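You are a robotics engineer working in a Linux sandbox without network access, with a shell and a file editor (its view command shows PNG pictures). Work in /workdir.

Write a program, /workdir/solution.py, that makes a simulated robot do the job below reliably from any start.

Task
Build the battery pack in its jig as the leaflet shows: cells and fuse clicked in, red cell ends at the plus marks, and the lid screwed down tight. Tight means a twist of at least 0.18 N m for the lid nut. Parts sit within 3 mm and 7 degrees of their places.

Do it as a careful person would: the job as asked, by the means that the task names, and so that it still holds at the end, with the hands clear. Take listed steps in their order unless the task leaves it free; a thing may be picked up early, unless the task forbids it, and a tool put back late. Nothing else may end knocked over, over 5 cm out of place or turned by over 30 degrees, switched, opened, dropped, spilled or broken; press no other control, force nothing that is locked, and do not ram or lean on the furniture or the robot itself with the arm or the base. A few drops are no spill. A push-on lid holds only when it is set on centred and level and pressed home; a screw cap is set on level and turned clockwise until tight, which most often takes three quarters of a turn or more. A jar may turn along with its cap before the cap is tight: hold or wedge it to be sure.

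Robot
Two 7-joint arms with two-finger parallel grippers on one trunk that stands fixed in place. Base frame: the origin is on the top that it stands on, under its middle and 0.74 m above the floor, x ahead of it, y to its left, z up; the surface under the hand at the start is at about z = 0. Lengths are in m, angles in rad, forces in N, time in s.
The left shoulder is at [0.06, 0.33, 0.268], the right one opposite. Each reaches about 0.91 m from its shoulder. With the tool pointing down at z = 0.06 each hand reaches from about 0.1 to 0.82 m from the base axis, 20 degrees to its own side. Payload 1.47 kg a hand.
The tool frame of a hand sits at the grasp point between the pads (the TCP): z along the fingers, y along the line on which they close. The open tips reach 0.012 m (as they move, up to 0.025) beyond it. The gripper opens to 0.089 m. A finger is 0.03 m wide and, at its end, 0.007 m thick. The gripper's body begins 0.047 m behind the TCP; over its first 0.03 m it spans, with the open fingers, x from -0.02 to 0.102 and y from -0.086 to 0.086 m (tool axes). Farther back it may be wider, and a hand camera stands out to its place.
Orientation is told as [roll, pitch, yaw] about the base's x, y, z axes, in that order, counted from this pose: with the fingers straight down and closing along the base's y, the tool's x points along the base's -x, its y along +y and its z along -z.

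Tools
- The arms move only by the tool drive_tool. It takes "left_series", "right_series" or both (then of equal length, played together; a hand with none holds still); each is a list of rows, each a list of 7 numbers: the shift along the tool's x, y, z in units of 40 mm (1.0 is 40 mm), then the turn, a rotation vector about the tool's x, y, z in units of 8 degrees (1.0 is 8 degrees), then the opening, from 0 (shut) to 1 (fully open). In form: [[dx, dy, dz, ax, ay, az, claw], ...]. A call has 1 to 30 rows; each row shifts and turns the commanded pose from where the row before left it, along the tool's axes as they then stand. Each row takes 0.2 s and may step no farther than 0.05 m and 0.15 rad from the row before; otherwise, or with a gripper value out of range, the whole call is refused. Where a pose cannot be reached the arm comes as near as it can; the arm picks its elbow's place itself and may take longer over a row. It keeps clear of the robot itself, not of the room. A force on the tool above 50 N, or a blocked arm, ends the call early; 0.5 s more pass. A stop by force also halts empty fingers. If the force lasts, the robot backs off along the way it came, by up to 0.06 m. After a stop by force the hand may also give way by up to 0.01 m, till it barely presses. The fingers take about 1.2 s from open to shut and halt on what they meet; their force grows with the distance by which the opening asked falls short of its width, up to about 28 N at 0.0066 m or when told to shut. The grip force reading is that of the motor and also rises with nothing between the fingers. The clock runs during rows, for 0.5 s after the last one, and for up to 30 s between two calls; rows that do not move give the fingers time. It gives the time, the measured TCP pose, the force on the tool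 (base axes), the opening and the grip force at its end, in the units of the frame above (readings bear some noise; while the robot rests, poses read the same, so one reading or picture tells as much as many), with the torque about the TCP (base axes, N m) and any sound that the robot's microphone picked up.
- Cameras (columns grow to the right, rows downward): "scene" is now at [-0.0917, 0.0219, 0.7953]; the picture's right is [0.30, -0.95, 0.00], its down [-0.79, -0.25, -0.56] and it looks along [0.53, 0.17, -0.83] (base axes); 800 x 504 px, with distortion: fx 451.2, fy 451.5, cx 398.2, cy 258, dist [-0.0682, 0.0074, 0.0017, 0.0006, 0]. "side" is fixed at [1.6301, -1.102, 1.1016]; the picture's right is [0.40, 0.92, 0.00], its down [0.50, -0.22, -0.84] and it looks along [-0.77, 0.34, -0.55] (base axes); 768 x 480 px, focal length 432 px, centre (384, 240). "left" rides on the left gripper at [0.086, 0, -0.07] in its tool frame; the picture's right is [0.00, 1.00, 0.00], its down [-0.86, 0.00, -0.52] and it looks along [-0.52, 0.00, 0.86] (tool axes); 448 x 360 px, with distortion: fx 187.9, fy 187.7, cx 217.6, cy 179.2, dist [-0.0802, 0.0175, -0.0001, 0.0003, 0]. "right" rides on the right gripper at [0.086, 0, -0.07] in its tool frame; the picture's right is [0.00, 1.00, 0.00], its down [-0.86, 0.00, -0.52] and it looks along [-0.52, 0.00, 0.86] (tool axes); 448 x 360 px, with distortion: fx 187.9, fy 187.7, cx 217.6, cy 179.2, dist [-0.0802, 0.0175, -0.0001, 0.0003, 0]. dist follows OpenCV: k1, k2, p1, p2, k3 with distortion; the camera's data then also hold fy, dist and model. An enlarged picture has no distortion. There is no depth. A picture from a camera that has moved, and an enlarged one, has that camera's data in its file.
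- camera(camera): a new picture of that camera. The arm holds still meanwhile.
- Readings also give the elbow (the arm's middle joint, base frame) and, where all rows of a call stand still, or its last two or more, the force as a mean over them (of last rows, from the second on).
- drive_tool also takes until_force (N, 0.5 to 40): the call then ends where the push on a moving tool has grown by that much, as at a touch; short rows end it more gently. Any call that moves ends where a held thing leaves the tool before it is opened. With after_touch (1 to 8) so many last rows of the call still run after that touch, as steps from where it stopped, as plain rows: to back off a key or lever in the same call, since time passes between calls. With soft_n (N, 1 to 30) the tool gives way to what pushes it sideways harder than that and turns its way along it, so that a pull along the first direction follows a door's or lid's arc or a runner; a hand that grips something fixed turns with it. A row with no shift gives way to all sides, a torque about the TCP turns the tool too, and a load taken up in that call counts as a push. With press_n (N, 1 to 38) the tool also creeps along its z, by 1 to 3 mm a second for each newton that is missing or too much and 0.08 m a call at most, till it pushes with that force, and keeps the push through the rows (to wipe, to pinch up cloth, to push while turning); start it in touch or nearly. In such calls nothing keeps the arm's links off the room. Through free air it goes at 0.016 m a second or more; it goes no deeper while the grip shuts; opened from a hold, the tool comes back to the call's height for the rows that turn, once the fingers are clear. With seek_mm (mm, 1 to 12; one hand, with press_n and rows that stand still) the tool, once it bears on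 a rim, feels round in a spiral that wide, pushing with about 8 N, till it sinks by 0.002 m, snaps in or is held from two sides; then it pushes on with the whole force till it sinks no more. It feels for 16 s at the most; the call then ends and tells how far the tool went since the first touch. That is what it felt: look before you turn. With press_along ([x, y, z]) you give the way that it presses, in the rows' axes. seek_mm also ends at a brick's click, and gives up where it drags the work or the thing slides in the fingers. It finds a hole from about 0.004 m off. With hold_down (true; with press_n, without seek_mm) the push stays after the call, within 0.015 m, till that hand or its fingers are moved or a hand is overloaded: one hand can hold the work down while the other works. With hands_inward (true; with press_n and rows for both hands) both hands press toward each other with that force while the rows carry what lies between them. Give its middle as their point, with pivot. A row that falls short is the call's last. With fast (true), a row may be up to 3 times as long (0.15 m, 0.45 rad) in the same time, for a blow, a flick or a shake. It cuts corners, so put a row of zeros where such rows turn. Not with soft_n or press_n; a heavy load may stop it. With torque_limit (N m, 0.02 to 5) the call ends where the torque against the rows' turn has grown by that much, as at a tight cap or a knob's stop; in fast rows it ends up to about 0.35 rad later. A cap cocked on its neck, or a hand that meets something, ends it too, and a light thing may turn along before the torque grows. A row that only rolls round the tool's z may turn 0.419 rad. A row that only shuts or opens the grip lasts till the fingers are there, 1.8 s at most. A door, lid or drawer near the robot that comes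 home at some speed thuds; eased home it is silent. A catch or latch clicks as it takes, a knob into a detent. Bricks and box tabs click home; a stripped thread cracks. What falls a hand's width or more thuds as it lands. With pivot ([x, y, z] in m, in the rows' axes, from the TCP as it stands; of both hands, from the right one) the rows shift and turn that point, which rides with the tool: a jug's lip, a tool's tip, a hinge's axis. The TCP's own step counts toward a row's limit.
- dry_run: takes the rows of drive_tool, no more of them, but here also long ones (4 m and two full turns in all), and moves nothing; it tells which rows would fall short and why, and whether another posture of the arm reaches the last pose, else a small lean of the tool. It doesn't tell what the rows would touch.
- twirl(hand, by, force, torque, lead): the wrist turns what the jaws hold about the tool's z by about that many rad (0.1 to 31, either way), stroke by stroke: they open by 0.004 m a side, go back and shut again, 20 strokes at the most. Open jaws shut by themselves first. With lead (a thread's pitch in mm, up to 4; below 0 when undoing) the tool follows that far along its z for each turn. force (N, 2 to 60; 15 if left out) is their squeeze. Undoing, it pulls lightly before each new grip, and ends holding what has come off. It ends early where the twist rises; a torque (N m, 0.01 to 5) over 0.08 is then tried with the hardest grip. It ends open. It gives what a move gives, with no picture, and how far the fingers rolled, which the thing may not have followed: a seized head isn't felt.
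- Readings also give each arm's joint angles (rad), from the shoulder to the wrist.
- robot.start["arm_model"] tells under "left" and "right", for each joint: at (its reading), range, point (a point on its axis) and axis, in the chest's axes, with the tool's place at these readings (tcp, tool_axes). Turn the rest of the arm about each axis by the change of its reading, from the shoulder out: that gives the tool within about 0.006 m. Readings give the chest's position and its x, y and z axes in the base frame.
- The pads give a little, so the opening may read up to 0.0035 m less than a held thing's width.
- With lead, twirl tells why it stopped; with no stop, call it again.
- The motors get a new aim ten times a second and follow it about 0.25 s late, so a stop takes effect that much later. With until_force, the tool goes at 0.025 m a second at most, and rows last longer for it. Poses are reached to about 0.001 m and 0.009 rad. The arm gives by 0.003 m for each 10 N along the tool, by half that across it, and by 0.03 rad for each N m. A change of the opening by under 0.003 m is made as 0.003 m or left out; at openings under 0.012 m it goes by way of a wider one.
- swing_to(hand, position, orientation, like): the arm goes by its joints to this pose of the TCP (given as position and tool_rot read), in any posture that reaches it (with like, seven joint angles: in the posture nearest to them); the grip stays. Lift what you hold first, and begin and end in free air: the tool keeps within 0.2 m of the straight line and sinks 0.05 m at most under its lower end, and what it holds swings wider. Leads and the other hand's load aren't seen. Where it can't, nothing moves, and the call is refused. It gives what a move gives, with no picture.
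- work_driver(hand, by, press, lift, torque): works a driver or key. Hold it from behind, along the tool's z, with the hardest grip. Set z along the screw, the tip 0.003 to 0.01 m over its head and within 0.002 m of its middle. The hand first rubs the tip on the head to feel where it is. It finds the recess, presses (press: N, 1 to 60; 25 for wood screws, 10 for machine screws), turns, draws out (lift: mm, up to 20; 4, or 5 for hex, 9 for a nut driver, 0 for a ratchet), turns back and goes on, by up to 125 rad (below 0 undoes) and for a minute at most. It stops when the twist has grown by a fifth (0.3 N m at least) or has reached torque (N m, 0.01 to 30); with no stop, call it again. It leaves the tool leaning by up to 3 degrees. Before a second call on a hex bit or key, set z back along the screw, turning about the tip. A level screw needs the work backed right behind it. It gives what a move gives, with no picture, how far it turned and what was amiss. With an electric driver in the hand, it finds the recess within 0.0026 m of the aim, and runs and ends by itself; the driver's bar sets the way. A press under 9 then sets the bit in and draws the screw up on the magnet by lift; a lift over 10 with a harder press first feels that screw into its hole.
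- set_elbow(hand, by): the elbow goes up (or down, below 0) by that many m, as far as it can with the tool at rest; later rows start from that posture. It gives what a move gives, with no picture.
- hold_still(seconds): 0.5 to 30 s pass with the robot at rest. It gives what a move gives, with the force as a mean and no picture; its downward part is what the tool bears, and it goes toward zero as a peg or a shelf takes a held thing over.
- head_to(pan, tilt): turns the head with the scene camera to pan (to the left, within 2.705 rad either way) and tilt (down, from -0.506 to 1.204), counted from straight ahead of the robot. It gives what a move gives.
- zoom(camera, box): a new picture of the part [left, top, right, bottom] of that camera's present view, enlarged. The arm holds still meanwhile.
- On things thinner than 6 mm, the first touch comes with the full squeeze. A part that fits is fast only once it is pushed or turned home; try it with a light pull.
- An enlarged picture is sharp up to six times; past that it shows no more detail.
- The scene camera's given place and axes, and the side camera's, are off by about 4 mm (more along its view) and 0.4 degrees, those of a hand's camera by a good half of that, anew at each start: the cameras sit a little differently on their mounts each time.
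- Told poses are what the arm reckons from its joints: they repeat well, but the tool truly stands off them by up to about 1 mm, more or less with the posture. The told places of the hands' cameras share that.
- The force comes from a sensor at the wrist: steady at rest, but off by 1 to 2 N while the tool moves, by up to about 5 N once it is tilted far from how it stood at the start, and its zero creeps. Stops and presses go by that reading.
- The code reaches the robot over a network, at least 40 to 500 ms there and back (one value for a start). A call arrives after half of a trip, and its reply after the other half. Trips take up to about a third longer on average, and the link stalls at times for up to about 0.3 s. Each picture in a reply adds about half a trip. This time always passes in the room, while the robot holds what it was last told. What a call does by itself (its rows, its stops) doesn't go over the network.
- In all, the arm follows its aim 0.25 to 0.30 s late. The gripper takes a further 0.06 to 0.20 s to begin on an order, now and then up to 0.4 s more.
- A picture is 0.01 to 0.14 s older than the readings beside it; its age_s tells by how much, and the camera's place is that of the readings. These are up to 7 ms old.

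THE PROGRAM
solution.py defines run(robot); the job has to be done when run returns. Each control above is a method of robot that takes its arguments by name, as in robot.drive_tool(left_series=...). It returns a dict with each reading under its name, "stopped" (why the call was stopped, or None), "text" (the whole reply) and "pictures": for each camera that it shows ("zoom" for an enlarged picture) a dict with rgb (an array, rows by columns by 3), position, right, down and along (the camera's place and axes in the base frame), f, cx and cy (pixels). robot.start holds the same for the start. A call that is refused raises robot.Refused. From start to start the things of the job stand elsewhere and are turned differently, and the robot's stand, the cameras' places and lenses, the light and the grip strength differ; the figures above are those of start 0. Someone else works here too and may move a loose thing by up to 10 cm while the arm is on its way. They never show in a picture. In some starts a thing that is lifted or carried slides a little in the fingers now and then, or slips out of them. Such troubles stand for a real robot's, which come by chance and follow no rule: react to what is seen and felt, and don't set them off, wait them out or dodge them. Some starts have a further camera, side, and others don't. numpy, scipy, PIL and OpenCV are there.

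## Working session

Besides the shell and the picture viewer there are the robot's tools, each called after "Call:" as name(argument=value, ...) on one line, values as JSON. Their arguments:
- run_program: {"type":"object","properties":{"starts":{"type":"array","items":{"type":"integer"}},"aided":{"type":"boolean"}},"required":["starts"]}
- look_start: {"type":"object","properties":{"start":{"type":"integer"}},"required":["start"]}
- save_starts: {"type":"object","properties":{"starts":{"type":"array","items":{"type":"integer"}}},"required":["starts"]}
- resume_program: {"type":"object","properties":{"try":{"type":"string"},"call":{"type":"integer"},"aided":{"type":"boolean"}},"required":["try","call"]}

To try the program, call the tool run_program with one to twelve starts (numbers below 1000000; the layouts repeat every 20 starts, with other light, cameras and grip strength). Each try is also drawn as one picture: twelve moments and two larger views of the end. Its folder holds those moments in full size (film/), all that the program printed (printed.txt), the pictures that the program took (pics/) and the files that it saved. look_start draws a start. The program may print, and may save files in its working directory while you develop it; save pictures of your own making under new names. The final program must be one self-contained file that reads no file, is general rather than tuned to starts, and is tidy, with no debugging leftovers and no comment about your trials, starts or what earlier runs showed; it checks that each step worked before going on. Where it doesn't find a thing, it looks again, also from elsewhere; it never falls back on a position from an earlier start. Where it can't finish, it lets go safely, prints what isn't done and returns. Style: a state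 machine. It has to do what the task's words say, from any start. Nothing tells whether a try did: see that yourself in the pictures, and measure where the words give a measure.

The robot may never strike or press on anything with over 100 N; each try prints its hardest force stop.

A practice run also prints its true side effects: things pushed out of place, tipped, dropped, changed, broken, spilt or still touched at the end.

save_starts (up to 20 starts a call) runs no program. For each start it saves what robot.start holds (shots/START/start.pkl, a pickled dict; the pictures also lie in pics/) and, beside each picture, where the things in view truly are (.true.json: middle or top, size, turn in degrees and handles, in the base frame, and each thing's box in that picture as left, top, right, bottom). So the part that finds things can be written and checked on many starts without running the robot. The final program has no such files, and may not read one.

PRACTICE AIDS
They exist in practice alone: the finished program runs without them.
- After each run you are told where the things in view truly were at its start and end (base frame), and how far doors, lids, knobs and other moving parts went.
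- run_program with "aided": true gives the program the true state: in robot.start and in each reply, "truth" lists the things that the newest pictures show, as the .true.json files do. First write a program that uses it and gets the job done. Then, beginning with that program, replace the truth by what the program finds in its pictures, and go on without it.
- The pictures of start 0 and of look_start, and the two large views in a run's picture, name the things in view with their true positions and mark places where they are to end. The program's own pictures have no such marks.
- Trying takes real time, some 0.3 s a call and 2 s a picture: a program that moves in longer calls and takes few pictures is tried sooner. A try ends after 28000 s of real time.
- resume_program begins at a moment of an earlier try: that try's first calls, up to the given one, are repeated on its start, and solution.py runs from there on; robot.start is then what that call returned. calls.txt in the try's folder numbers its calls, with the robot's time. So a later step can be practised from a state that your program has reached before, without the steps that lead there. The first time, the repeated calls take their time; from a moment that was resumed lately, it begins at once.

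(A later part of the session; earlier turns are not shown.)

Call:
run_program(starts=[1,2,3])

```text
start 1: the program ran to its end; ended at 81 s after 77 calls; force stops 0; side effects: none; picture: runs/013_start1/film.png
truly, at the start (base frame, m): protection board middle [0.232, 0.105, 0.023], turned 180.0 degrees; output module middle [0.213, 0.185, 0.019], turned -180.0 degrees; battery case lid middle [0.487, 0.3, 0.031], turned -180.0 degrees; pack cell middle [0.747, 0.334, 0.017], turned -90.0 degrees; pack cell middle [0.747, 0.297, 0.017], turned 90.0 degrees; pack cell middle [0.747, 0.26, 0.017], turned 90.0 degrees; pack cell middle [0.747, 0.223, 0.017], turned -90.0 degrees; pack cell middle [0.747, 0.186, 0.017], turned 90.0 degrees; pack cell middle [0.747, 0.149, 0.017], turned -90.0 degrees; pack cell middle [0.747, 0.112, 0.017], turned -90.0 degrees; pack cell middle [0.747, 0.075, 0.017], turned 90.0 degrees; lid nut middle [0.242, 0.33, 0.016], turned -180.0 degrees; lid nut middle [0.18, 0.33, 0.016], turned -180.0 degrees; lid nut middle [0.242, 0.265, 0.016], turned -180.0 degrees; lid nut middle [0.18, 0.265, 0.016], turned -180.0 degrees; battery pack leaflet middle [0.514, -0.098, 0.133], turned -174.0 degrees
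truly, at the end (base frame, m): protection board middle [0.232, 0.105, 0.023], turned 180.0 degrees; output module middle [0.213, 0.185, 0.019], turned -180.0 degrees; battery case lid middle [0.487, 0.3, 0.031], turned -180.0 degrees; pack cell middle [0.747, 0.334, 0.017], turned -90.0 degrees; pack cell middle [0.747, 0.297, 0.017], turned 90.0 degrees; pack cell middle [0.747, 0.26, 0.017], turned 90.0 degrees; pack cell middle [0.747, 0.223, 0.017], turned -90.0 degrees; pack cell middle [0.747, 0.186, 0.017], turned 90.0 degrees; pack cell middle [0.747, 0.149, 0.017], turned -90.0 degrees; pack cell middle [0.747, 0.112, 0.017], turned -90.0 degrees; pack cell middle [0.747, 0.075, 0.017], turned 90.0 degrees; pack fuse middle [0.167, 0.105, 0.02], turned -180.0 degrees; lid nut middle [0.242, 0.33, 0.016], turned -180.0 degrees; lid nut middle [0.18, 0.33, 0.016], turned -180.0 degrees; lid nut middle [0.242, 0.265, 0.016], turned -180.0 degrees; lid nut middle [0.18, 0.265, 0.016], turned -180.0 degrees
swing right [0.4, -0.3, 0.42] [ 0.09 -0.41  0.    1.89  0.    1.66  0.09] 0.0 -> [0.108, -0.41, -0.017, 1.887, -0.003, 1.663, 0.091] [0.3999, -0.3009, 0.4202] 3.6
swing left [0.33, 0.17, 0.12] [ 0.54 -0.36  0.    2.74 -0.    0.76  0.54] 0.0 -> [0.531, -0.365, 0.005, 2.742, 0.005, 0.764, 0.531] [0.3292, 0.1701, 0.1199] 6.9
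(0, 0, 0) -0.2,-0.7,0.0 -0.2,-0.7,0.0
(0, 0.2, 0) 0.1,0.6,-0.3 0.1,0.3,-0.3 0.1,0.1,-0.3 0.1,-0.1,-0.3 0.1,-0.3,-0.3 0.1,-0.5,-0.3
(0, -0.2, 0) 0.1,-0.3,-0.3 0.1,-0.1,-0.3 0.1,0.1,-0.3 0.1,0.3,-0.3 0.1,0.5,-0.3 0.1,0.7,-0.3
(0.2, 0, 0) 0.7,0.1,-0.2 0.5,0.1,-0.2 0.3,0.1,-0.2 0.1,0.1,-0.2 -0.1,0.1,-0.2 -0.3,0.1,-0.2
(-0.2, 0, 0) -0.1,0.1,-0.2 0.1,0.1,-0.2 0.3,0.1,-0.2 0.5,0.1,-0.2 0.7,0.1,-0.2 0.9,0.1,-0.2
(0, 0, -2) -0.7,-0.0,-0.5 -0.3,0.1,-0.7 -0.6,-0.0,0.4 -0.4,-0.1,0.1 -0.2,-0.1,0.1
(0, 0.3, -1) -0.0,-0.6,0.0 0.6,0.2,-0.1 -0.1,0.5,0.0
(0.3, -0.3, -1) 0.5,-0.0,-0.2 -0.0,0.3,-0.3 0.1,-0.3,-0.2
swing left [0.6, 0.15, 0.12] [ 0.32  0.44  0.    1.77 -0.    0.93  0.32] 0.0 -> [0.321, 0.445, 0.0, 1.768, 0.002, 0.932, 0.319] [0.6004, 0.1503, 0.1203] 45.2
(0, 0, 0) 0.2,0.4,0.0 0.2,0.4,0.2
(0, 0.2, 0) 0.2,0.2,0.2 0.2,0.0,0.2 0.2,-0.2,0.2 0.2,-0.4,0.2 -0.5,-0.1,0.1 -0.4,-0.4,0.1
(0, -0.2, 0) -0.5,-0.2,0.1 -0.5,-0.0,0.1 0.3,-0.5,0.2 0.2,-0.3,0.0 0.2,-0.1,0.1 0.2,0.1,0.1
(0.2, 0, 0) -0.0,0.1,0.1 -0.2,-0.0,0.1 -0.4,-0.0,0.1 -0.6,0.1,0.1 0.5,0.1,-0.1 0.2,-0.0,-0.2
(-0.2, 0, 0) 0.4,-0.0,-0.2 0.6,-0.0,-0.2 -0.7,-0.1,0.1 -0.4,-0.1,0.2 -0.2,-0.1,0.2 -0.0,-0.1,0.2
(0, 0, -2) 0.2,0.4,-0.3 0.1,-0.0,-0.4 0.4,-0.0,-0.3 0.3,0.1,0.5 0.1,-0.1,0.3
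(0, 0.3, -1) 0.1,-0.3,0.3 -0.1,-0.5,-0.1 0.2,0.5,-0.3
(0.3, -0.3, -1) 0.2,0.0,-0.4 0.2,0.3,-0.3 0.4,-0.3,-0.5
5453.932236909866 5519.144185304642 81.2

start 2: the program ran to its end; ended at 72 s after 77 calls; force stops 0; side effects: none; picture: runs/013_start2/film.png
truly, at the start (base frame, m): protection board middle [0.232, 0.105, 0.023], turned 180.0 degrees; output module middle [0.213, 0.185, 0.019], turned -180.0 degrees; battery case lid middle [0.487, 0.3, 0.031], turned -180.0 degrees; pack cell middle [0.747, 0.334, 0.017], turned -90.0 degrees; pack cell middle [0.747, 0.297, 0.017], turned 90.0 degrees; pack cell middle [0.747, 0.26, 0.017], turned 90.0 degrees; pack cell middle [0.747, 0.223, 0.017], turned -90.0 degrees; pack cell middle [0.747, 0.186, 0.017], turned 90.0 degrees; pack cell middle [0.747, 0.149, 0.017], turned -90.0 degrees; pack cell middle [0.747, 0.112, 0.017], turned -90.0 degrees; pack cell middle [0.747, 0.075, 0.017], turned 90.0 degrees; pack fuse middle [0.167, 0.105, 0.02], turned -180.0 degrees; lid nut middle [0.242, 0.33, 0.016], turned -180.0 degrees; lid nut middle [0.18, 0.33, 0.016], turned -180.0 degrees; lid nut middle [0.242, 0.265, 0.016], turned -180.0 degrees; lid nut middle [0.18, 0.265, 0.016], turned -180.0 degrees
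truly, at the end (base frame, m): protection board middle [0.232, 0.105, 0.023], turned 180.0 degrees; output module middle [0.213, 0.185, 0.019], turned -180.0 degrees; battery case lid middle [0.487, 0.3, 0.031], turned -180.0 degrees; pack cell middle [0.747, 0.334, 0.017], turned -90.0 degrees; pack cell middle [0.747, 0.297, 0.017], turned 90.0 degrees; pack cell middle [0.747, 0.26, 0.017], turned 90.0 degrees; pack cell middle [0.747, 0.223, 0.017], turned -90.0 degrees; pack cell middle [0.747, 0.186, 0.017], turned 90.0 degrees; pack cell middle [0.747, 0.149, 0.017], turned -90.0 degrees; pack cell middle [0.747, 0.112, 0.017], turned -90.0 degrees; pack cell middle [0.747, 0.075, 0.017], turned 90.0 degrees; pack fuse middle [0.167, 0.105, 0.02], turned -180.0 degrees; lid nut middle [0.242, 0.33, 0.016], turned -180.0 degrees; lid nut middle [0.18, 0.33, 0.016], turned -180.0 degrees; lid nut middle [0.242, 0.265, 0.016], turned -180.0 degrees; lid nut middle [0.18, 0.265, 0.016], turned -180.0 degrees
swing right [0.4, -0.3, 0.42] [ 0.09 -0.41  0.    1.89 -0.    1.66  0.09] 0.0 -> [0.051, -0.41, 0.026, 1.888, 0.01, 1.662, 0.08] [0.4001, -0.3005, 0.4199] 3.6
swing left [0.33, 0.17, 0.12] [ 0.53 -0.36  0.    2.74 -0.    0.76  0.53] 0.0 -> [0.532, -0.361, 0.003, 2.74, 0.0, 0.763, 0.534] [0.3302, 0.1698, 0.1198] 6.6
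(0, 0, 0) 0.2,0.0,-0.2 0.2,0.0,-0.2
(0, 0.2, 0) 0.2,-0.2,-0.2 0.2,-0.4,-0.2 -0.4,0.5,-0.4 -0.3,0.2,-0.3 -0.3,0.0,-0.3 -0.3,-0.2,-0.3
(0, -0.2, 0) -0.3,0.0,-0.3 -0.3,0.2,-0.3 -0.3,0.4,-0.3 -0.3,0.6,-0.3 -0.1,-0.4,-0.2 -0.1,-0.1,-0.3
(0.2, 0, 0) -0.3,-0.1,-0.3 -0.5,-0.1,-0.3 -0.7,-0.1,-0.3 0.4,0.3,-0.4 0.1,0.3,-0.4 -0.1,0.3,-0.4
(-0.2, 0, 0) 0.1,0.3,-0.4 0.3,0.3,-0.4 0.5,0.3,-0.4 0.7,0.3,-0.4 -0.3,-0.0,-0.5 -0.0,0.1,-0.4
(0, 0, -2) -0.2,-0.0,0.6 -0.2,0.1,0.4 -0.3,0.4,0.0 -0.3,0.2,0.0 -0.1,0.1,0.0
(0, 0.3, -1) -0.4,-0.0,-0.2 -0.4,-0.3,-0.3 -0.6,0.3,-0.3
(0.3, -0.3, -1) 0.2,-0.1,0.5 -0.0,0.4,0.4 -0.1,0.6,0.3
swing left [0.6, 0.15, 0.12] [ 0.32  0.44  0.    1.77 -0.    0.93  0.32] 0.0 -> [0.326, 0.445, -0.005, 1.77, 0.002, 0.929, 0.323] [0.6007, 0.1501, 0.1197] 40.4
(0, 0, 0) 0.2,-0.1,0.1 0.2,-0.1,0.1
(0, 0.2, 0) 0.2,-0.2,0.1 0.2,-0.5,0.1 0.0,0.4,-0.4 0.0,-0.0,-0.4 0.0,-0.2,-0.4 0.0,-0.4,-0.4
(0, -0.2, 0) 0.0,-0.2,-0.4 0.0,-0.0,-0.4 0.0,0.2,-0.4 0.0,0.4,-0.4 -0.1,-0.5,0.0 -0.1,-0.3,-0.1
(0.2, 0, 0) -0.3,-0.3,0.0 -0.5,-0.3,0.0 -0.7,-0.3,0.0 0.3,0.2,-0.1 0.0,0.1,-0.2 -0.2,0.1,-0.2
(-0.2, 0, 0) 0.0,0.1,-0.2 0.2,0.1,-0.2 0.4,0.1,-0.2 -0.6,-0.3,-0.4 -0.3,-0.2,-0.3 -0.1,-0.2,-0.3
(0, 0, -2) 0.2,-0.3,-0.4 -0.2,-0.3,-0.7 -0.0,-0.2,0.5 -0.1,-0.1,0.2 -0.4,-0.4,0.1
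(0, 0.3, -1) -0.2,-0.5,0.1 -0.2,0.2,0.0 -0.3,0.1,-0.1
(0.3, -0.3, -1) -0.1,0.8,-0.2 0.2,-0.2,-0.1 -0.2,-0.0,-0.5
5453.4577832221985 5511.3438885211945 71.9

start 3: the program ran to its end; ended at 92 s after 77 calls; force stops 0; side effects: none; picture: runs/013_start3/film.png
truly, at the start (base frame, m): protection board middle [0.232, 0.105, 0.023], turned 180.0 degrees; output module middle [0.213, 0.185, 0.019], turned -180.0 degrees; battery case lid middle [0.487, 0.3, 0.031], turned -180.0 degrees; pack cell middle [0.747, 0.334, 0.017], turned -90.0 degrees; pack cell middle [0.747, 0.297, 0.017], turned 90.0 degrees; pack cell middle [0.747, 0.26, 0.017], turned 90.0 degrees; pack cell middle [0.747, 0.223, 0.017], turned -90.0 degrees; pack cell middle [0.747, 0.186, 0.017], turned 90.0 degrees; pack cell middle [0.747, 0.149, 0.017], turned -90.0 degrees; pack cell middle [0.747, 0.112, 0.017], turned -90.0 degrees; pack cell middle [0.747, 0.075, 0.017], turned 90.0 degrees; lid nut middle [0.242, 0.33, 0.016], turned -180.0 degrees; lid nut middle [0.18, 0.33, 0.016], turned -180.0 degrees; lid nut middle [0.242, 0.265, 0.016], turned -180.0 degrees; lid nut middle [0.18, 0.265, 0.016], turned -180.0 degrees; battery pack leaflet middle [0.44, -0.091, 0.133], turned 178.0 degrees
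truly, at the end (base frame, m): protection board middle [0.232, 0.105, 0.023], turned 180.0 degrees; output module middle [0.213, 0.185, 0.019], turned -180.0 degrees; battery case lid middle [0.487, 0.3, 0.031], turned -180.0 degrees; pack cell middle [0.747, 0.334, 0.017], turned -90.0 degrees; pack cell middle [0.747, 0.297, 0.017], turned 90.0 degrees; pack cell middle [0.747, 0.26, 0.017], turned 90.0 degrees; pack cell middle [0.747, 0.223, 0.017], turned -90.0 degrees; pack cell middle [0.747, 0.186, 0.017], turned 90.0 degrees; pack cell middle [0.747, 0.149, 0.017], turned -90.0 degrees; pack cell middle [0.747, 0.112, 0.017], turned -90.0 degrees; pack cell middle [0.747, 0.075, 0.017], turned 90.0 degrees; pack fuse middle [0.167, 0.105, 0.02], turned -180.0 degrees; lid nut middle [0.242, 0.33, 0.016], turned -180.0 degrees; lid nut middle [0.18, 0.33, 0.016], turned -180.0 degrees; lid nut middle [0.242, 0.265, 0.016], turned -180.0 degrees; lid nut middle [0.18, 0.265, 0.016], turned -180.0 degrees
swing right [0.4, -0.3, 0.42] [ 0.09 -0.41  0.    1.89 -0.    1.66  0.09] 0.0 -> [0.077, -0.412, 0.007, 1.888, 0.003, 1.662, 0.087] [0.4002, -0.3006, 0.4202] 3.8
swing left [0.33, 0.17, 0.12] [ 0.53 -0.36  0.    2.74  0.    0.76  0.53] 0.0 -> [0.534, -0.361, 0.005, 2.742, -0.003, 0.763, 0.538] [0.3296, 0.1695, 0.1197] 7.2
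(0, 0, 0) -0.2,-0.4,-0.1 -0.2,-0.3,-0.1
(0, 0.2, 0) -0.2,-0.5,-0.1 -0.5,0.2,-0.3 -0.4,-0.0,-0.2 -0.4,-0.2,-0.2 -0.4,-0.4,-0.2 -0.4,-0.6,-0.2
(0, -0.2, 0) -0.4,-0.4,-0.2 -0.4,-0.2,-0.2 -0.4,-0.0,-0.2 -0.4,0.2,-0.2 -0.4,0.4,-0.2 -0.1,-0.4,-0.2
(0.2, 0, 0) -0.3,-0.3,-0.3 -0.5,-0.3,-0.3 0.3,-0.1,-0.1 -0.0,-0.1,-0.1 -0.2,-0.1,-0.1 -0.4,-0.1,-0.1
(-0.2, 0, 0) -0.2,-0.1,-0.1 -0.0,-0.1,-0.1 0.2,-0.1,-0.1 0.4,-0.1,-0.1 -0.3,-0.2,-0.2 -0.2,-0.3,-0.2
(0, 0, -2) 0.3,-0.5,-0.4 -0.5,0.5,-0.5 -0.1,0.5,0.5 0.1,0.2,0.0 -0.0,0.1,-0.4
(0, 0.3, -1) -0.0,-0.3,-0.3 -0.5,0.2,-0.3 -0.3,0.1,-0.4
(0.3, -0.3, -1) -0.3,-0.6,-0.5 0.2,-0.0,-0.7 0.0,0.3,-0.4
swing left [0.6, 0.15, 0.12] [0.32 0.44 0.   1.77 0.   0.93 0.32] 0.0 -> [0.321, 0.442, 0.0, 1.772, 0.002, 0.93, 0.318] [0.6, 0.1506, 0.12] 50.6
(0, 0, 0) 0.2,-0.2,-0.2 0.2,-0.2,-0.2
(0, 0.2, 0) 0.2,-0.4,-0.2 0.0,0.4,-0.3 0.0,0.0,-0.3 0.0,-0.2,-0.3 0.0,-0.4,-0.3 0.0,-0.6,-0.3
(0, -0.2, 0) 0.0,-0.4,-0.3 0.0,-0.2,-0.3 0.0,0.0,-0.3 0.0,0.2,-0.3 0.0,0.4,-0.3 0.4,-0.5,-0.3
(0.2, 0, 0) 0.2,-0.3,-0.3 0.0,-0.3,-0.3 -0.2,-0.3,-0.3 -0.4,-0.3,-0.3 0.3,0.1,-0.5 -0.0,0.1,-0.5
(-0.2, 0, 0) 0.3,0.1,-0.5 0.5,0.1,-0.5 0.7,0.1,-0.5 0.0,-0.1,-0.3 0.2,-0.1,-0.3 0.4,-0.1,-0.3
(0, 0, -2) 0.4,-0.2,0.5 0.2,-0.3,0.2 0.1,-0.3,-0.1 0.1,-0.4,0.1 0.1,-0.3,0.0
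(0, 0.3, -1) -0.0,-0.5,-0.2 -0.2,0.3,0.0 -0.2,-0.2,0.0
(0.3, -0.3, -1) 0.3,0.6,-0.3 0.1,-0.2,-0.2 0.0,-0.0,-0.4
5453.687623500824 5527.4708206653595 91.7
```

```bash
ps aux --sort=-%cpu | head -5 | cut -c1-200
```

```text
USER       PID %CPU %MEM    VSZ   RSS TTY      STAT START   TIME COMMAND
root         1  0.4  0.3  67040 14532 ?        S<Ll 01:53   0:11 /process_api --firecracker-init --addr 0.0.0.0:2024 --max-ws-buffer-size 32768 --block-local-connections --log-vsock-port 5002 --contro
root      1568  0.2  0.0      0     0 ?        I    02:25   0:01 [kdamond.0]
root      1604  0.0  0.0      0     0 ?        I    02:30   0:00 [kworker/0:0-cgroup_pidlist_destroy]
```

```bash
cd /workdir && ls && cat dev.py && cat mech.py && cat geo.py && cat mont.py
```

```text
__pycache__
dev.py
geo.py
mech.py
mont.py
pics
runs
shots
solution.py
start0
t1.py
t2.py
t3.py
t4.py
tmp
import numpy as np, cv2, os, pickle
from scipy.spatial.transform import Rotation as Rot
R0=np.diag([-1.,1,-1])
def rmat(rpy): return Rot.from_euler('xyz',rpy).as_matrix()@R0
def rpy(R): return Rot.from_matrix(R@R0.T).as_euler('xyz')
class Dev:
    def __init__(s,robot):
        s.r=robot; s.last=robot.start; s.claw={h:min(1,robot.start[h+'_width']/0.0889) for h in('left','right')}; s.n=0
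    def pose(s,h): return np.array(s.last[h+'_position']),rmat(s.last[h+'_tool_rot'])
    def rows(s,h,p,R,claw=None,step=0.04,astep=0.13):
        p0,Ra=s.pose(h); p=np.array(p,float)
        rv=Rot.from_matrix(Ra.T@R).as_rotvec()
        n=int(max(1,np.ceil(np.linalg.norm(p-p0)/step),np.ceil(np.linalg.norm(rv)/astep)))
        if claw is not None: s.claw[h]=claw
        out=[];Rc=Ra
        for i in range(n):
            d=Rc.T@((p-p0)/n)
            out.append([*(d/0.04),*(rv/n/np.radians(8)),s.claw[h]])
            Rc=Rc@Rot.from_rotvec(rv/n).as_matrix()
        return [[float(x) for x in r] for r in out]
    def go(s,h,p,R=None,claw=None,step=0.04,astep=0.13,**kw):
        if R is None: R=s.pose(h)[1]
        elif np.ndim(R)==1: R=rmat(R)
        rows=s.rows(h,p,R,claw,step,astep)
        for i in range(0,len(rows),30):
            s.last=s.r.drive_tool(**{h+'_series':rows[i:i+30]},**kw)
            if s.last['stopped']: print('STOPPED',s.last['stopped']); break
        return s.last
    def grip(s,h,w,n=1):
        s.claw[h]=float(np.clip(w/0.0889,0,1))
        s.last=s.r.drive_tool(**{h+'_series':[[0,0,0,0,0,0,s.claw[h]]]*n}); return s.last
    def show(s,tag,h='left'):
        l=s.last
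        print(tag,'t',l['clock'],'p',l[h+'_position'],'rot',l[h+'_tool_rot'],'F',l[h+'_force'],'T',l[h+'_torque'],'w',l[h+'_width'],'g',l[h+'_grasp_force'],'stop',l['stopped'],[x for x in l['text'].split('\n') if not x.startswith(('left_','right_','chest','clock','head'))])
    def save(s,name,pic):
        os.makedirs('out',exist_ok=True)
        cv2.imwrite(f'out/{name}.png',pic['rgb'][:,:,::-1])
        pickle.dump(dict(pic,state={k:v for k,v in s.last.items() if k!='pictures'}),open(f'out/{name}.pkl','wb'))
    def cam(s,c,name):
        r=s.r.camera(camera=c); s.save(name,r['pictures'][c]); return r['pictures'][c]
    def zoom(s,c,box,name):
        r=s.r.zoom(camera=c,box=[int(b) for b in box]); s.save(name,r['pictures']['zoom']); return r['pictures']['zoom']
def project(pic,P):
    P=np.atleast_2d(P)-pic['position']
    x=P@pic['right']/(P@pic['along']); y=P@pic['down']/(P@pic['along'])
    if pic.get('dist') is not None:
        k1,k2,p1,p2,k3=pic['dist']; r2=x*x+y*y; g=1+k1*r2+k2*r2*r2+k3*r2**3
        x,y=x*g+2*p1*x*y+p2*(r2+2*x*x), y*g+p1*(r2+2*y*y)+2*p2*x*y
    return np.c_[pic['cx']+pic['f']*x,pic['cy']+pic.get('fy',pic['f'])*y]
def zoom_at(d,P,half,name,h='left'):
    p,R=d.pose(h); c0=d.r.start['pictures'][h]
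    p0=np.array(d.r.start[h+'_position']);Ra=rmat(d.r.start[h+'_tool_rot'])
    pic=dict(c0); pic['position']=p+R@Ra.T@(c0['position']-p0)
    for k in('right','down','along'): pic[k]=R@Ra.T@c0[k]
    u,v=project(pic,P)[0]; dist=np.linalg.norm(np.array(P)-pic['position'])
    hw=max(37,half/dist*188); hh=hw*360/448
    u=np.clip(u,hw,448-hw); v=np.clip(v,hh,360-hh)
    return d.zoom(h,[u-hw,v-hh,u+hw,v+hh],name)
Dev.zoom_at=zoom_at
def ori(yaw,tilt=0):
    # tilt>0 : camera looks more toward the horizon
    return Rot.from_euler('z',yaw).as_matrix()@Rot.from_euler('y',-tilt).as_matrix()@R0
def cam_to(d,c,yaw,tilt=0,h='left'):
    R=ori(yaw,tilt); return d.go(h,np.array(c)-R@[0.086,0,-0.07],R)
Dev.cam_to=cam_to
def down(d,dist,step=0.001,h='left',**kw):
    p,R=d.pose(h); n=int(np.ceil(abs(dist)/step))
    return d.go(h,p-[0,0,dist],R,step=abs(dist)/n*1.0001,**kw)
Dev.down=down
def fine(d,p,R,h='left',n=2):
    for i in range(n): d.go(h,p,R)
Dev.fine=fine
def show(s,tag,h='left'):
    l=s.last
    print(tag,'t',l['clock'],'p',l[h+'_position'],'r',l[h+'_tool_rot'],'F',l[h+'_force'],'T',l[h+'_torque'],'w',l[h+'_width'],'g',l[h+'_grasp_force'],l['stopped'] or '',[x for x in l['text'].split('\n') if not x.startswith(('left','right','chest','clock','head','stopped'))] or '')
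Dev.show=show
from scipy.optimize import least_squares
def fk(robot,h,q):
    m=robot.start['arm_model'][h]; R=np.eye(3); t=np.zeros(3)
    for a,p,q0,qi in zip(m['axis'],m['point'],m['at'],q):
        a=np.array(a);r=Rot.from_rotvec(a/np.linalg.norm(a)*(qi-q0)).as_matrix()
        t=t+R@(p-r@p); R=R@r
    return R@m['tcp']+t+robot.start['chest position'], R@np.array(m['tool_axes']).T
def ik(robot,h,p,yaw,tilt=0,q3=0):
    s=1 if h=='right' else -1
    az=np.arctan2(p[1]+s*0.33,p[0]-0.06); R=ori(yaw,tilt)
    q7=(s*(az-yaw)+2*np.pi)%(2*np.pi)-np.pi
    def res(x):
        q=np.insert(x,2,q3); P,Q=fk(robot,h,q)
        return np.r_[P-p,0.2*Rot.from_matrix(Q.T@R).as_rotvec()]
    r=least_squares(res,[s*az,0.2,1.2,0,1.0,q7])
    return [float(x) for x in np.insert(r.x,2,q3)],np.linalg.norm(r.fun)
def swing(d,h,p,yaw,tilt=0,q3=0):
    q,e=ik(d.r,h,np.array(p),yaw,tilt,q3)
    try:
        d.last=d.r.swing_to(hand=h,position=list(map(float,p)),orientation=[float(x) for x in rpy(ori(yaw,tilt))],like=q)
        print('swing',h,p,np.round(q,2),round(e,4),'->',d.last[h+'_joint angles'],d.last[h+'_position'],d.last['clock'])
    except d.r.Refused as ex: print('REFUSED',h,p,np.round(q,2),ex)
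Dev.swing=swing
def dry(d,h,p,yaw,tilt=0,claw=0.4):
    p0,Ra=d.pose(h); R=ori(yaw,tilt)
    y0=d.last[h+'_tool_rot'][2]; dy=(yaw-y0+np.pi)%(2*np.pi)-np.pi
    r1=Rot.from_matrix(Ra.T@R).as_rotvec()
    rows=[[*(Ra.T@(np.array([p[0],p[1],0.12])-p0)/0.04),*(r1/np.radians(8)),claw],[*(R.T@[0,0,(p[2]-0.12)/0.04]),0,0,0,claw]]
    r=d.r.dry_run(**{h+'_series':[[float(x) for x in r] for r in rows]}); t=r['text']
    for a,b in(('hand would fall short','short'),('(1 is at the shoulder)',''),('no clear posture reaches the last pose from here','NO'),('it does with the tool turned by','tilt'),('rad about the base axes',''),('the arm would meet the','meet')): t=t.replace(a,b)
    print('DRY',h,p,round(yaw,2),tilt,t[:200].replace('\n',' / '))
Dev.dry=dry
import sys,os,time
sys.path.insert(0,'/workdir')
from dev import *
L='left'; pi=np.pi
C=np.array([0.4773,0.1503,0.0083]); TIP=0.025
def V(*a): return np.array(a)*1e-3
def brief(d,tag,P=None):
    l=d.last; p,R=d.pose(L); t=p+R[:,2]*TIP
    print(tag,np.round(((t-C) if P is None else (t-P))*1000,1),'F',l['left_force'],'Tz',l['left_torque'][2],'w',l['left_width'],l['left_grasp_force'],(l['stopped'] or '')[:60],[x[:150] for x in l['text'].split('\n') if not x.startswith(('left','right','chest','clock','head','stopped'))] or '')
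def tip_to(d,P,R,**kw): return d.go(L,np.array(P)-R[:,2]*TIP,R,**kw)
def pick(d,P,R,w,name):
    tip_to(d,P+V(0,0,60),R,claw=w/0.0889); tip_to(d,P+V(0,0,20),R); tip_to(d,P+V(0,0,12),R); tip_to(d,P+V(0,0,6),R);tip_to(d,P,R,step=0.003); brief(d,name+' at',P)
    d.grip(L,0); brief(d,'  shut',P); p,Rm=d.pose(L); t=p+Rm[:,2]*TIP
    d.down(-0.015,0.004); d.down(-0.055,0.02); brief(d,'  up',P)
    return t-P
def put(d,P,R,w,name,above,fmax=12,verbose=True):
    tip_to(d,P+V(0,0,60),R); tip_to(d,P+V(0,0,above+9),R); tip_to(d,P+V(0,0,above+4),R); tip_to(d,P+V(0,0,above),R); brief(d,name+' over',P)
    if verbose: d.zoom_at(P+V(0,0,above),0.045,name+'_a')
    for i in range(20):
        d.down(0.002 if verbose else 0.004)
        stop=d.last['left_force'][2]>fmax or ('heard' in d.last['text'] and not verbose)
        if verbose or stop: brief(d,'  dn',P)
        if stop: break
    if verbose: d.zoom_at(P,0.045,name+'_b')
    d.down(-0.003)
    d.grip(L,d.last['left_width']+w); brief(d,'  open',P); d.down(-0.02,0.005); d.down(-0.04,0.02)
    if verbose: d.zoom_at(P,0.045,name+'_c')
def cells(d):
    for k,s in enumerate('+--+-++-'):
        P=V(747.3,75.3+37*k,17.3-6)
        e=pick(d,P,ori(-pi,-0.15),0.025,f'cell{k}')
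        put(d,C+V(138-33*k,0,14.7-6),ori(-pi/2 if s=='+' else -1.5*pi,-0.15),0.0032,f'cell{k}',20,25,False)
        tip_to(d,V(620,200,110),ori(-pi,-0.15))
import numpy as np, cv2, pickle, glob
from dev import *
from scipy.optimize import least_squares
def load(f): return pickle.load(open(f,'rb'))
def axes(p): return np.c_[p['right'],p['down'],p['along']]
def corrected(p,c):
    q=dict(p); A=axes(p); q['position']=p['position']+A@c[:3]
    A=A@Rot.from_rotvec(c[3:6]).as_matrix(); q['right'],q['down'],q['along']=A.T
    return q
def ortho(p,x0,x1,y0,y1,z,res):
    xs=np.arange(x0,x1,res); ys=np.arange(y1,y0,-res)
    X,Y=np.meshgrid(xs,ys); uv=project(p,np.c_[X.ravel(),Y.ravel(),np.full(X.size,z)]).reshape(*X.shape,2).astype(np.float32)
    return cv2.remap(p['rgb'],uv[...,0],uv[...,1],cv2.INTER_CUBIC),xs,ys
def ray(p,uv):
    uv=np.atleast_2d(uv).astype(float)
    xy=(uv-[p['cx'],p['cy']])/[p['f'],p.get('fy',p['f'])]
    if p.get('dist') is not None: xy=cv2.undistortPoints(xy[:,None],np.eye(3),np.array(p['dist']))[:,0]
    return np.c_[xy,np.ones(len(xy))]@axes(p).T
def onplane(p,uv,z):
    r=ray(p,uv); return p['position']+r*((z-p['position'][2])/r[:,2])[:,None]
def grid(im,xs,ys,step=0.005):
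    im=im.copy(); res=xs[1]-xs[0]
    for g in np.arange(np.ceil(xs[0]/step),xs[-1]/step):
        u=int(round((g*step-xs[0])/res)); im[:,u]=im[:,u]*0.6+np.array([0,100,100])
        if g%2==0: cv2.putText(im,f'{g*step*1000:.0f}',(u+1,10),0,0.4,(255,255,0),1)
    for g in np.arange(np.ceil(ys[-1]/step),ys[0]/step):
        v=int(round((ys[0]-g*step)/res)); im[v]=im[v]*0.6+np.array([0,100,100])
        if g%2==0: cv2.putText(im,f'{g*step*1000:.0f}',(1,v-1),0,0.4,(255,255,0),1)
    return im
def w(f,im): cv2.imwrite(f,im[:,:,::-1])
from scipy.ndimage import map_coordinates, gaussian_filter1d
def rect(x,n=8):
    cx,cy,z,a,b=x; t=np.linspace(-.7,.7,n); o=np.ones(n)
    P=np.r_[np.c_[t,o],np.c_[-t,-o],np.c_[o,-t],np.c_[-o,t]]*[a/2,b/2]+[cx,cy]
    T=np.r_[np.c_[o,0*o],np.c_[-o,0*o],np.c_[0*o,-o],np.c_[0*o,o]]
    return np.c_[P,np.full(len(P),z)],np.c_[T,np.zeros(len(T))]
def circ(x,n=32):
    cx,cy,z,r=x; t=np.linspace(0,2*np.pi,n,endpoint=False)
    return np.c_[cx+r*np.cos(t),cy+r*np.sin(t),z+0*t],np.c_[-np.sin(t),np.cos(t),0*t]
def efit(pics,model,x0,ranges=(0.0012,0.0007,0.0004,0.0003)):
    x=np.array(x0,float)
    for R in ranges:
        obs=[]
        P,T=model(x)
        for p in pics:
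            uv=project(p,P); t=project(p,P+T*1e-4)-uv; t/=np.linalg.norm(t,axis=1)[:,None]; n=np.c_[-t[:,1],t[:,0]]
            H,W=p['rgb'].shape[:2]
            ok=(uv>5).all(1)&(uv[:,0]<W-5)&(uv[:,1]<H-5)
            if ok.sum()<5: continue
            sc=p['f']/np.mean((P-p['position'])@p['along'])
            s=np.arange(-R*sc-1,R*sc+1.01,0.25)
            q=uv[:,None]+n[:,None]*s[None,:,None]
            prof=sum(np.stack([map_coordinates(p['rgb'][...,c].astype(float),[q[...,1]+k*t[:,1:2],q[...,0]+k*t[:,0:1]],order=1,mode='nearest') for c in range(3)],-1) for k in(-1,0,1))
            g=np.linalg.norm(gaussian_filter1d(prof,3,axis=1,order=1),axis=2)
            j=g.argmax(1); ok&=(j>3)&(j<len(s)-4)
            obs.append((p,ok,uv+n*s[j][:,None],n,sc))
        def res(x):
            P,_=model(x); return np.concatenate([(((project(p,P)-f)*n).sum(1)/sc*1000)[ok] for p,ok,f,n,sc in obs])
        s=least_squares(res,x,loss='cauchy',f_scale=0.15,x_scale=0.001); x=s.x
    return x,np.median(abs(s.fun)),len(s.fun)
def draw(p,polys,scale=2):
    im=cv2.resize(p['rgb'],None,fx=scale,fy=scale,interpolation=cv2.INTER_CUBIC)
    for P in polys:
        for u in (project(p,P)+0.5)*scale-0.5:
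            if abs(u).max()<5000: cv2.circle(im,(int(round(u[0]*4)),int(round(u[1]*4))),4,(0,255,0),-1,cv2.LINE_AA,2)
    return im
def sweep(pics,x0,x1,y0,y1,zs):
    out=[]
    for z in zs:
        ims=[cv2.GaussianBlur(ortho(p,x0,x1,y0,y1,z,0.0001)[0].astype(np.float32).mean(2),(0,0),1.5) for p in pics]
        gs=[np.dstack([cv2.Sobel(i,-1,1,0),cv2.Sobel(i,-1,0,1)]) for i in ims]
        gs=[g/np.linalg.norm(g) for g in gs]
        out.append(np.linalg.norm(sum(gs))/len(gs))
    return np.array(out)
import sys,cv2,numpy as np
# mont.py out cols scale files...
out,cols,sc=sys.argv[1],int(sys.argv[2]),float(sys.argv[3]); fs=sys.argv[4:]
ims=[cv2.imread(f) for f in fs]
ims=[cv2.resize(i,None,fx=sc,fy=sc,interpolation=cv2.INTER_CUBIC if sc>1 else cv2.INTER_AREA) for i in ims]
H=max(i.shape[0] for i in ims);W=max(i.shape[1] for i in ims)
rows=(len(ims)+cols-1)//cols
M=np.zeros((rows*H,cols*W,3),np.uint8)
for k,(i,f) in enumerate(zip(ims,fs)):
    r,c=divmod(k,cols); M[r*H:r*H+i.shape[0],c*W:c*W+i.shape[1]]=i
    cv2.putText(M,f.split('/')[-1][:-4],(c*W+3,r*H+14),0,0.5,(0,255,255),1)
cv2.imwrite(out,M)
```

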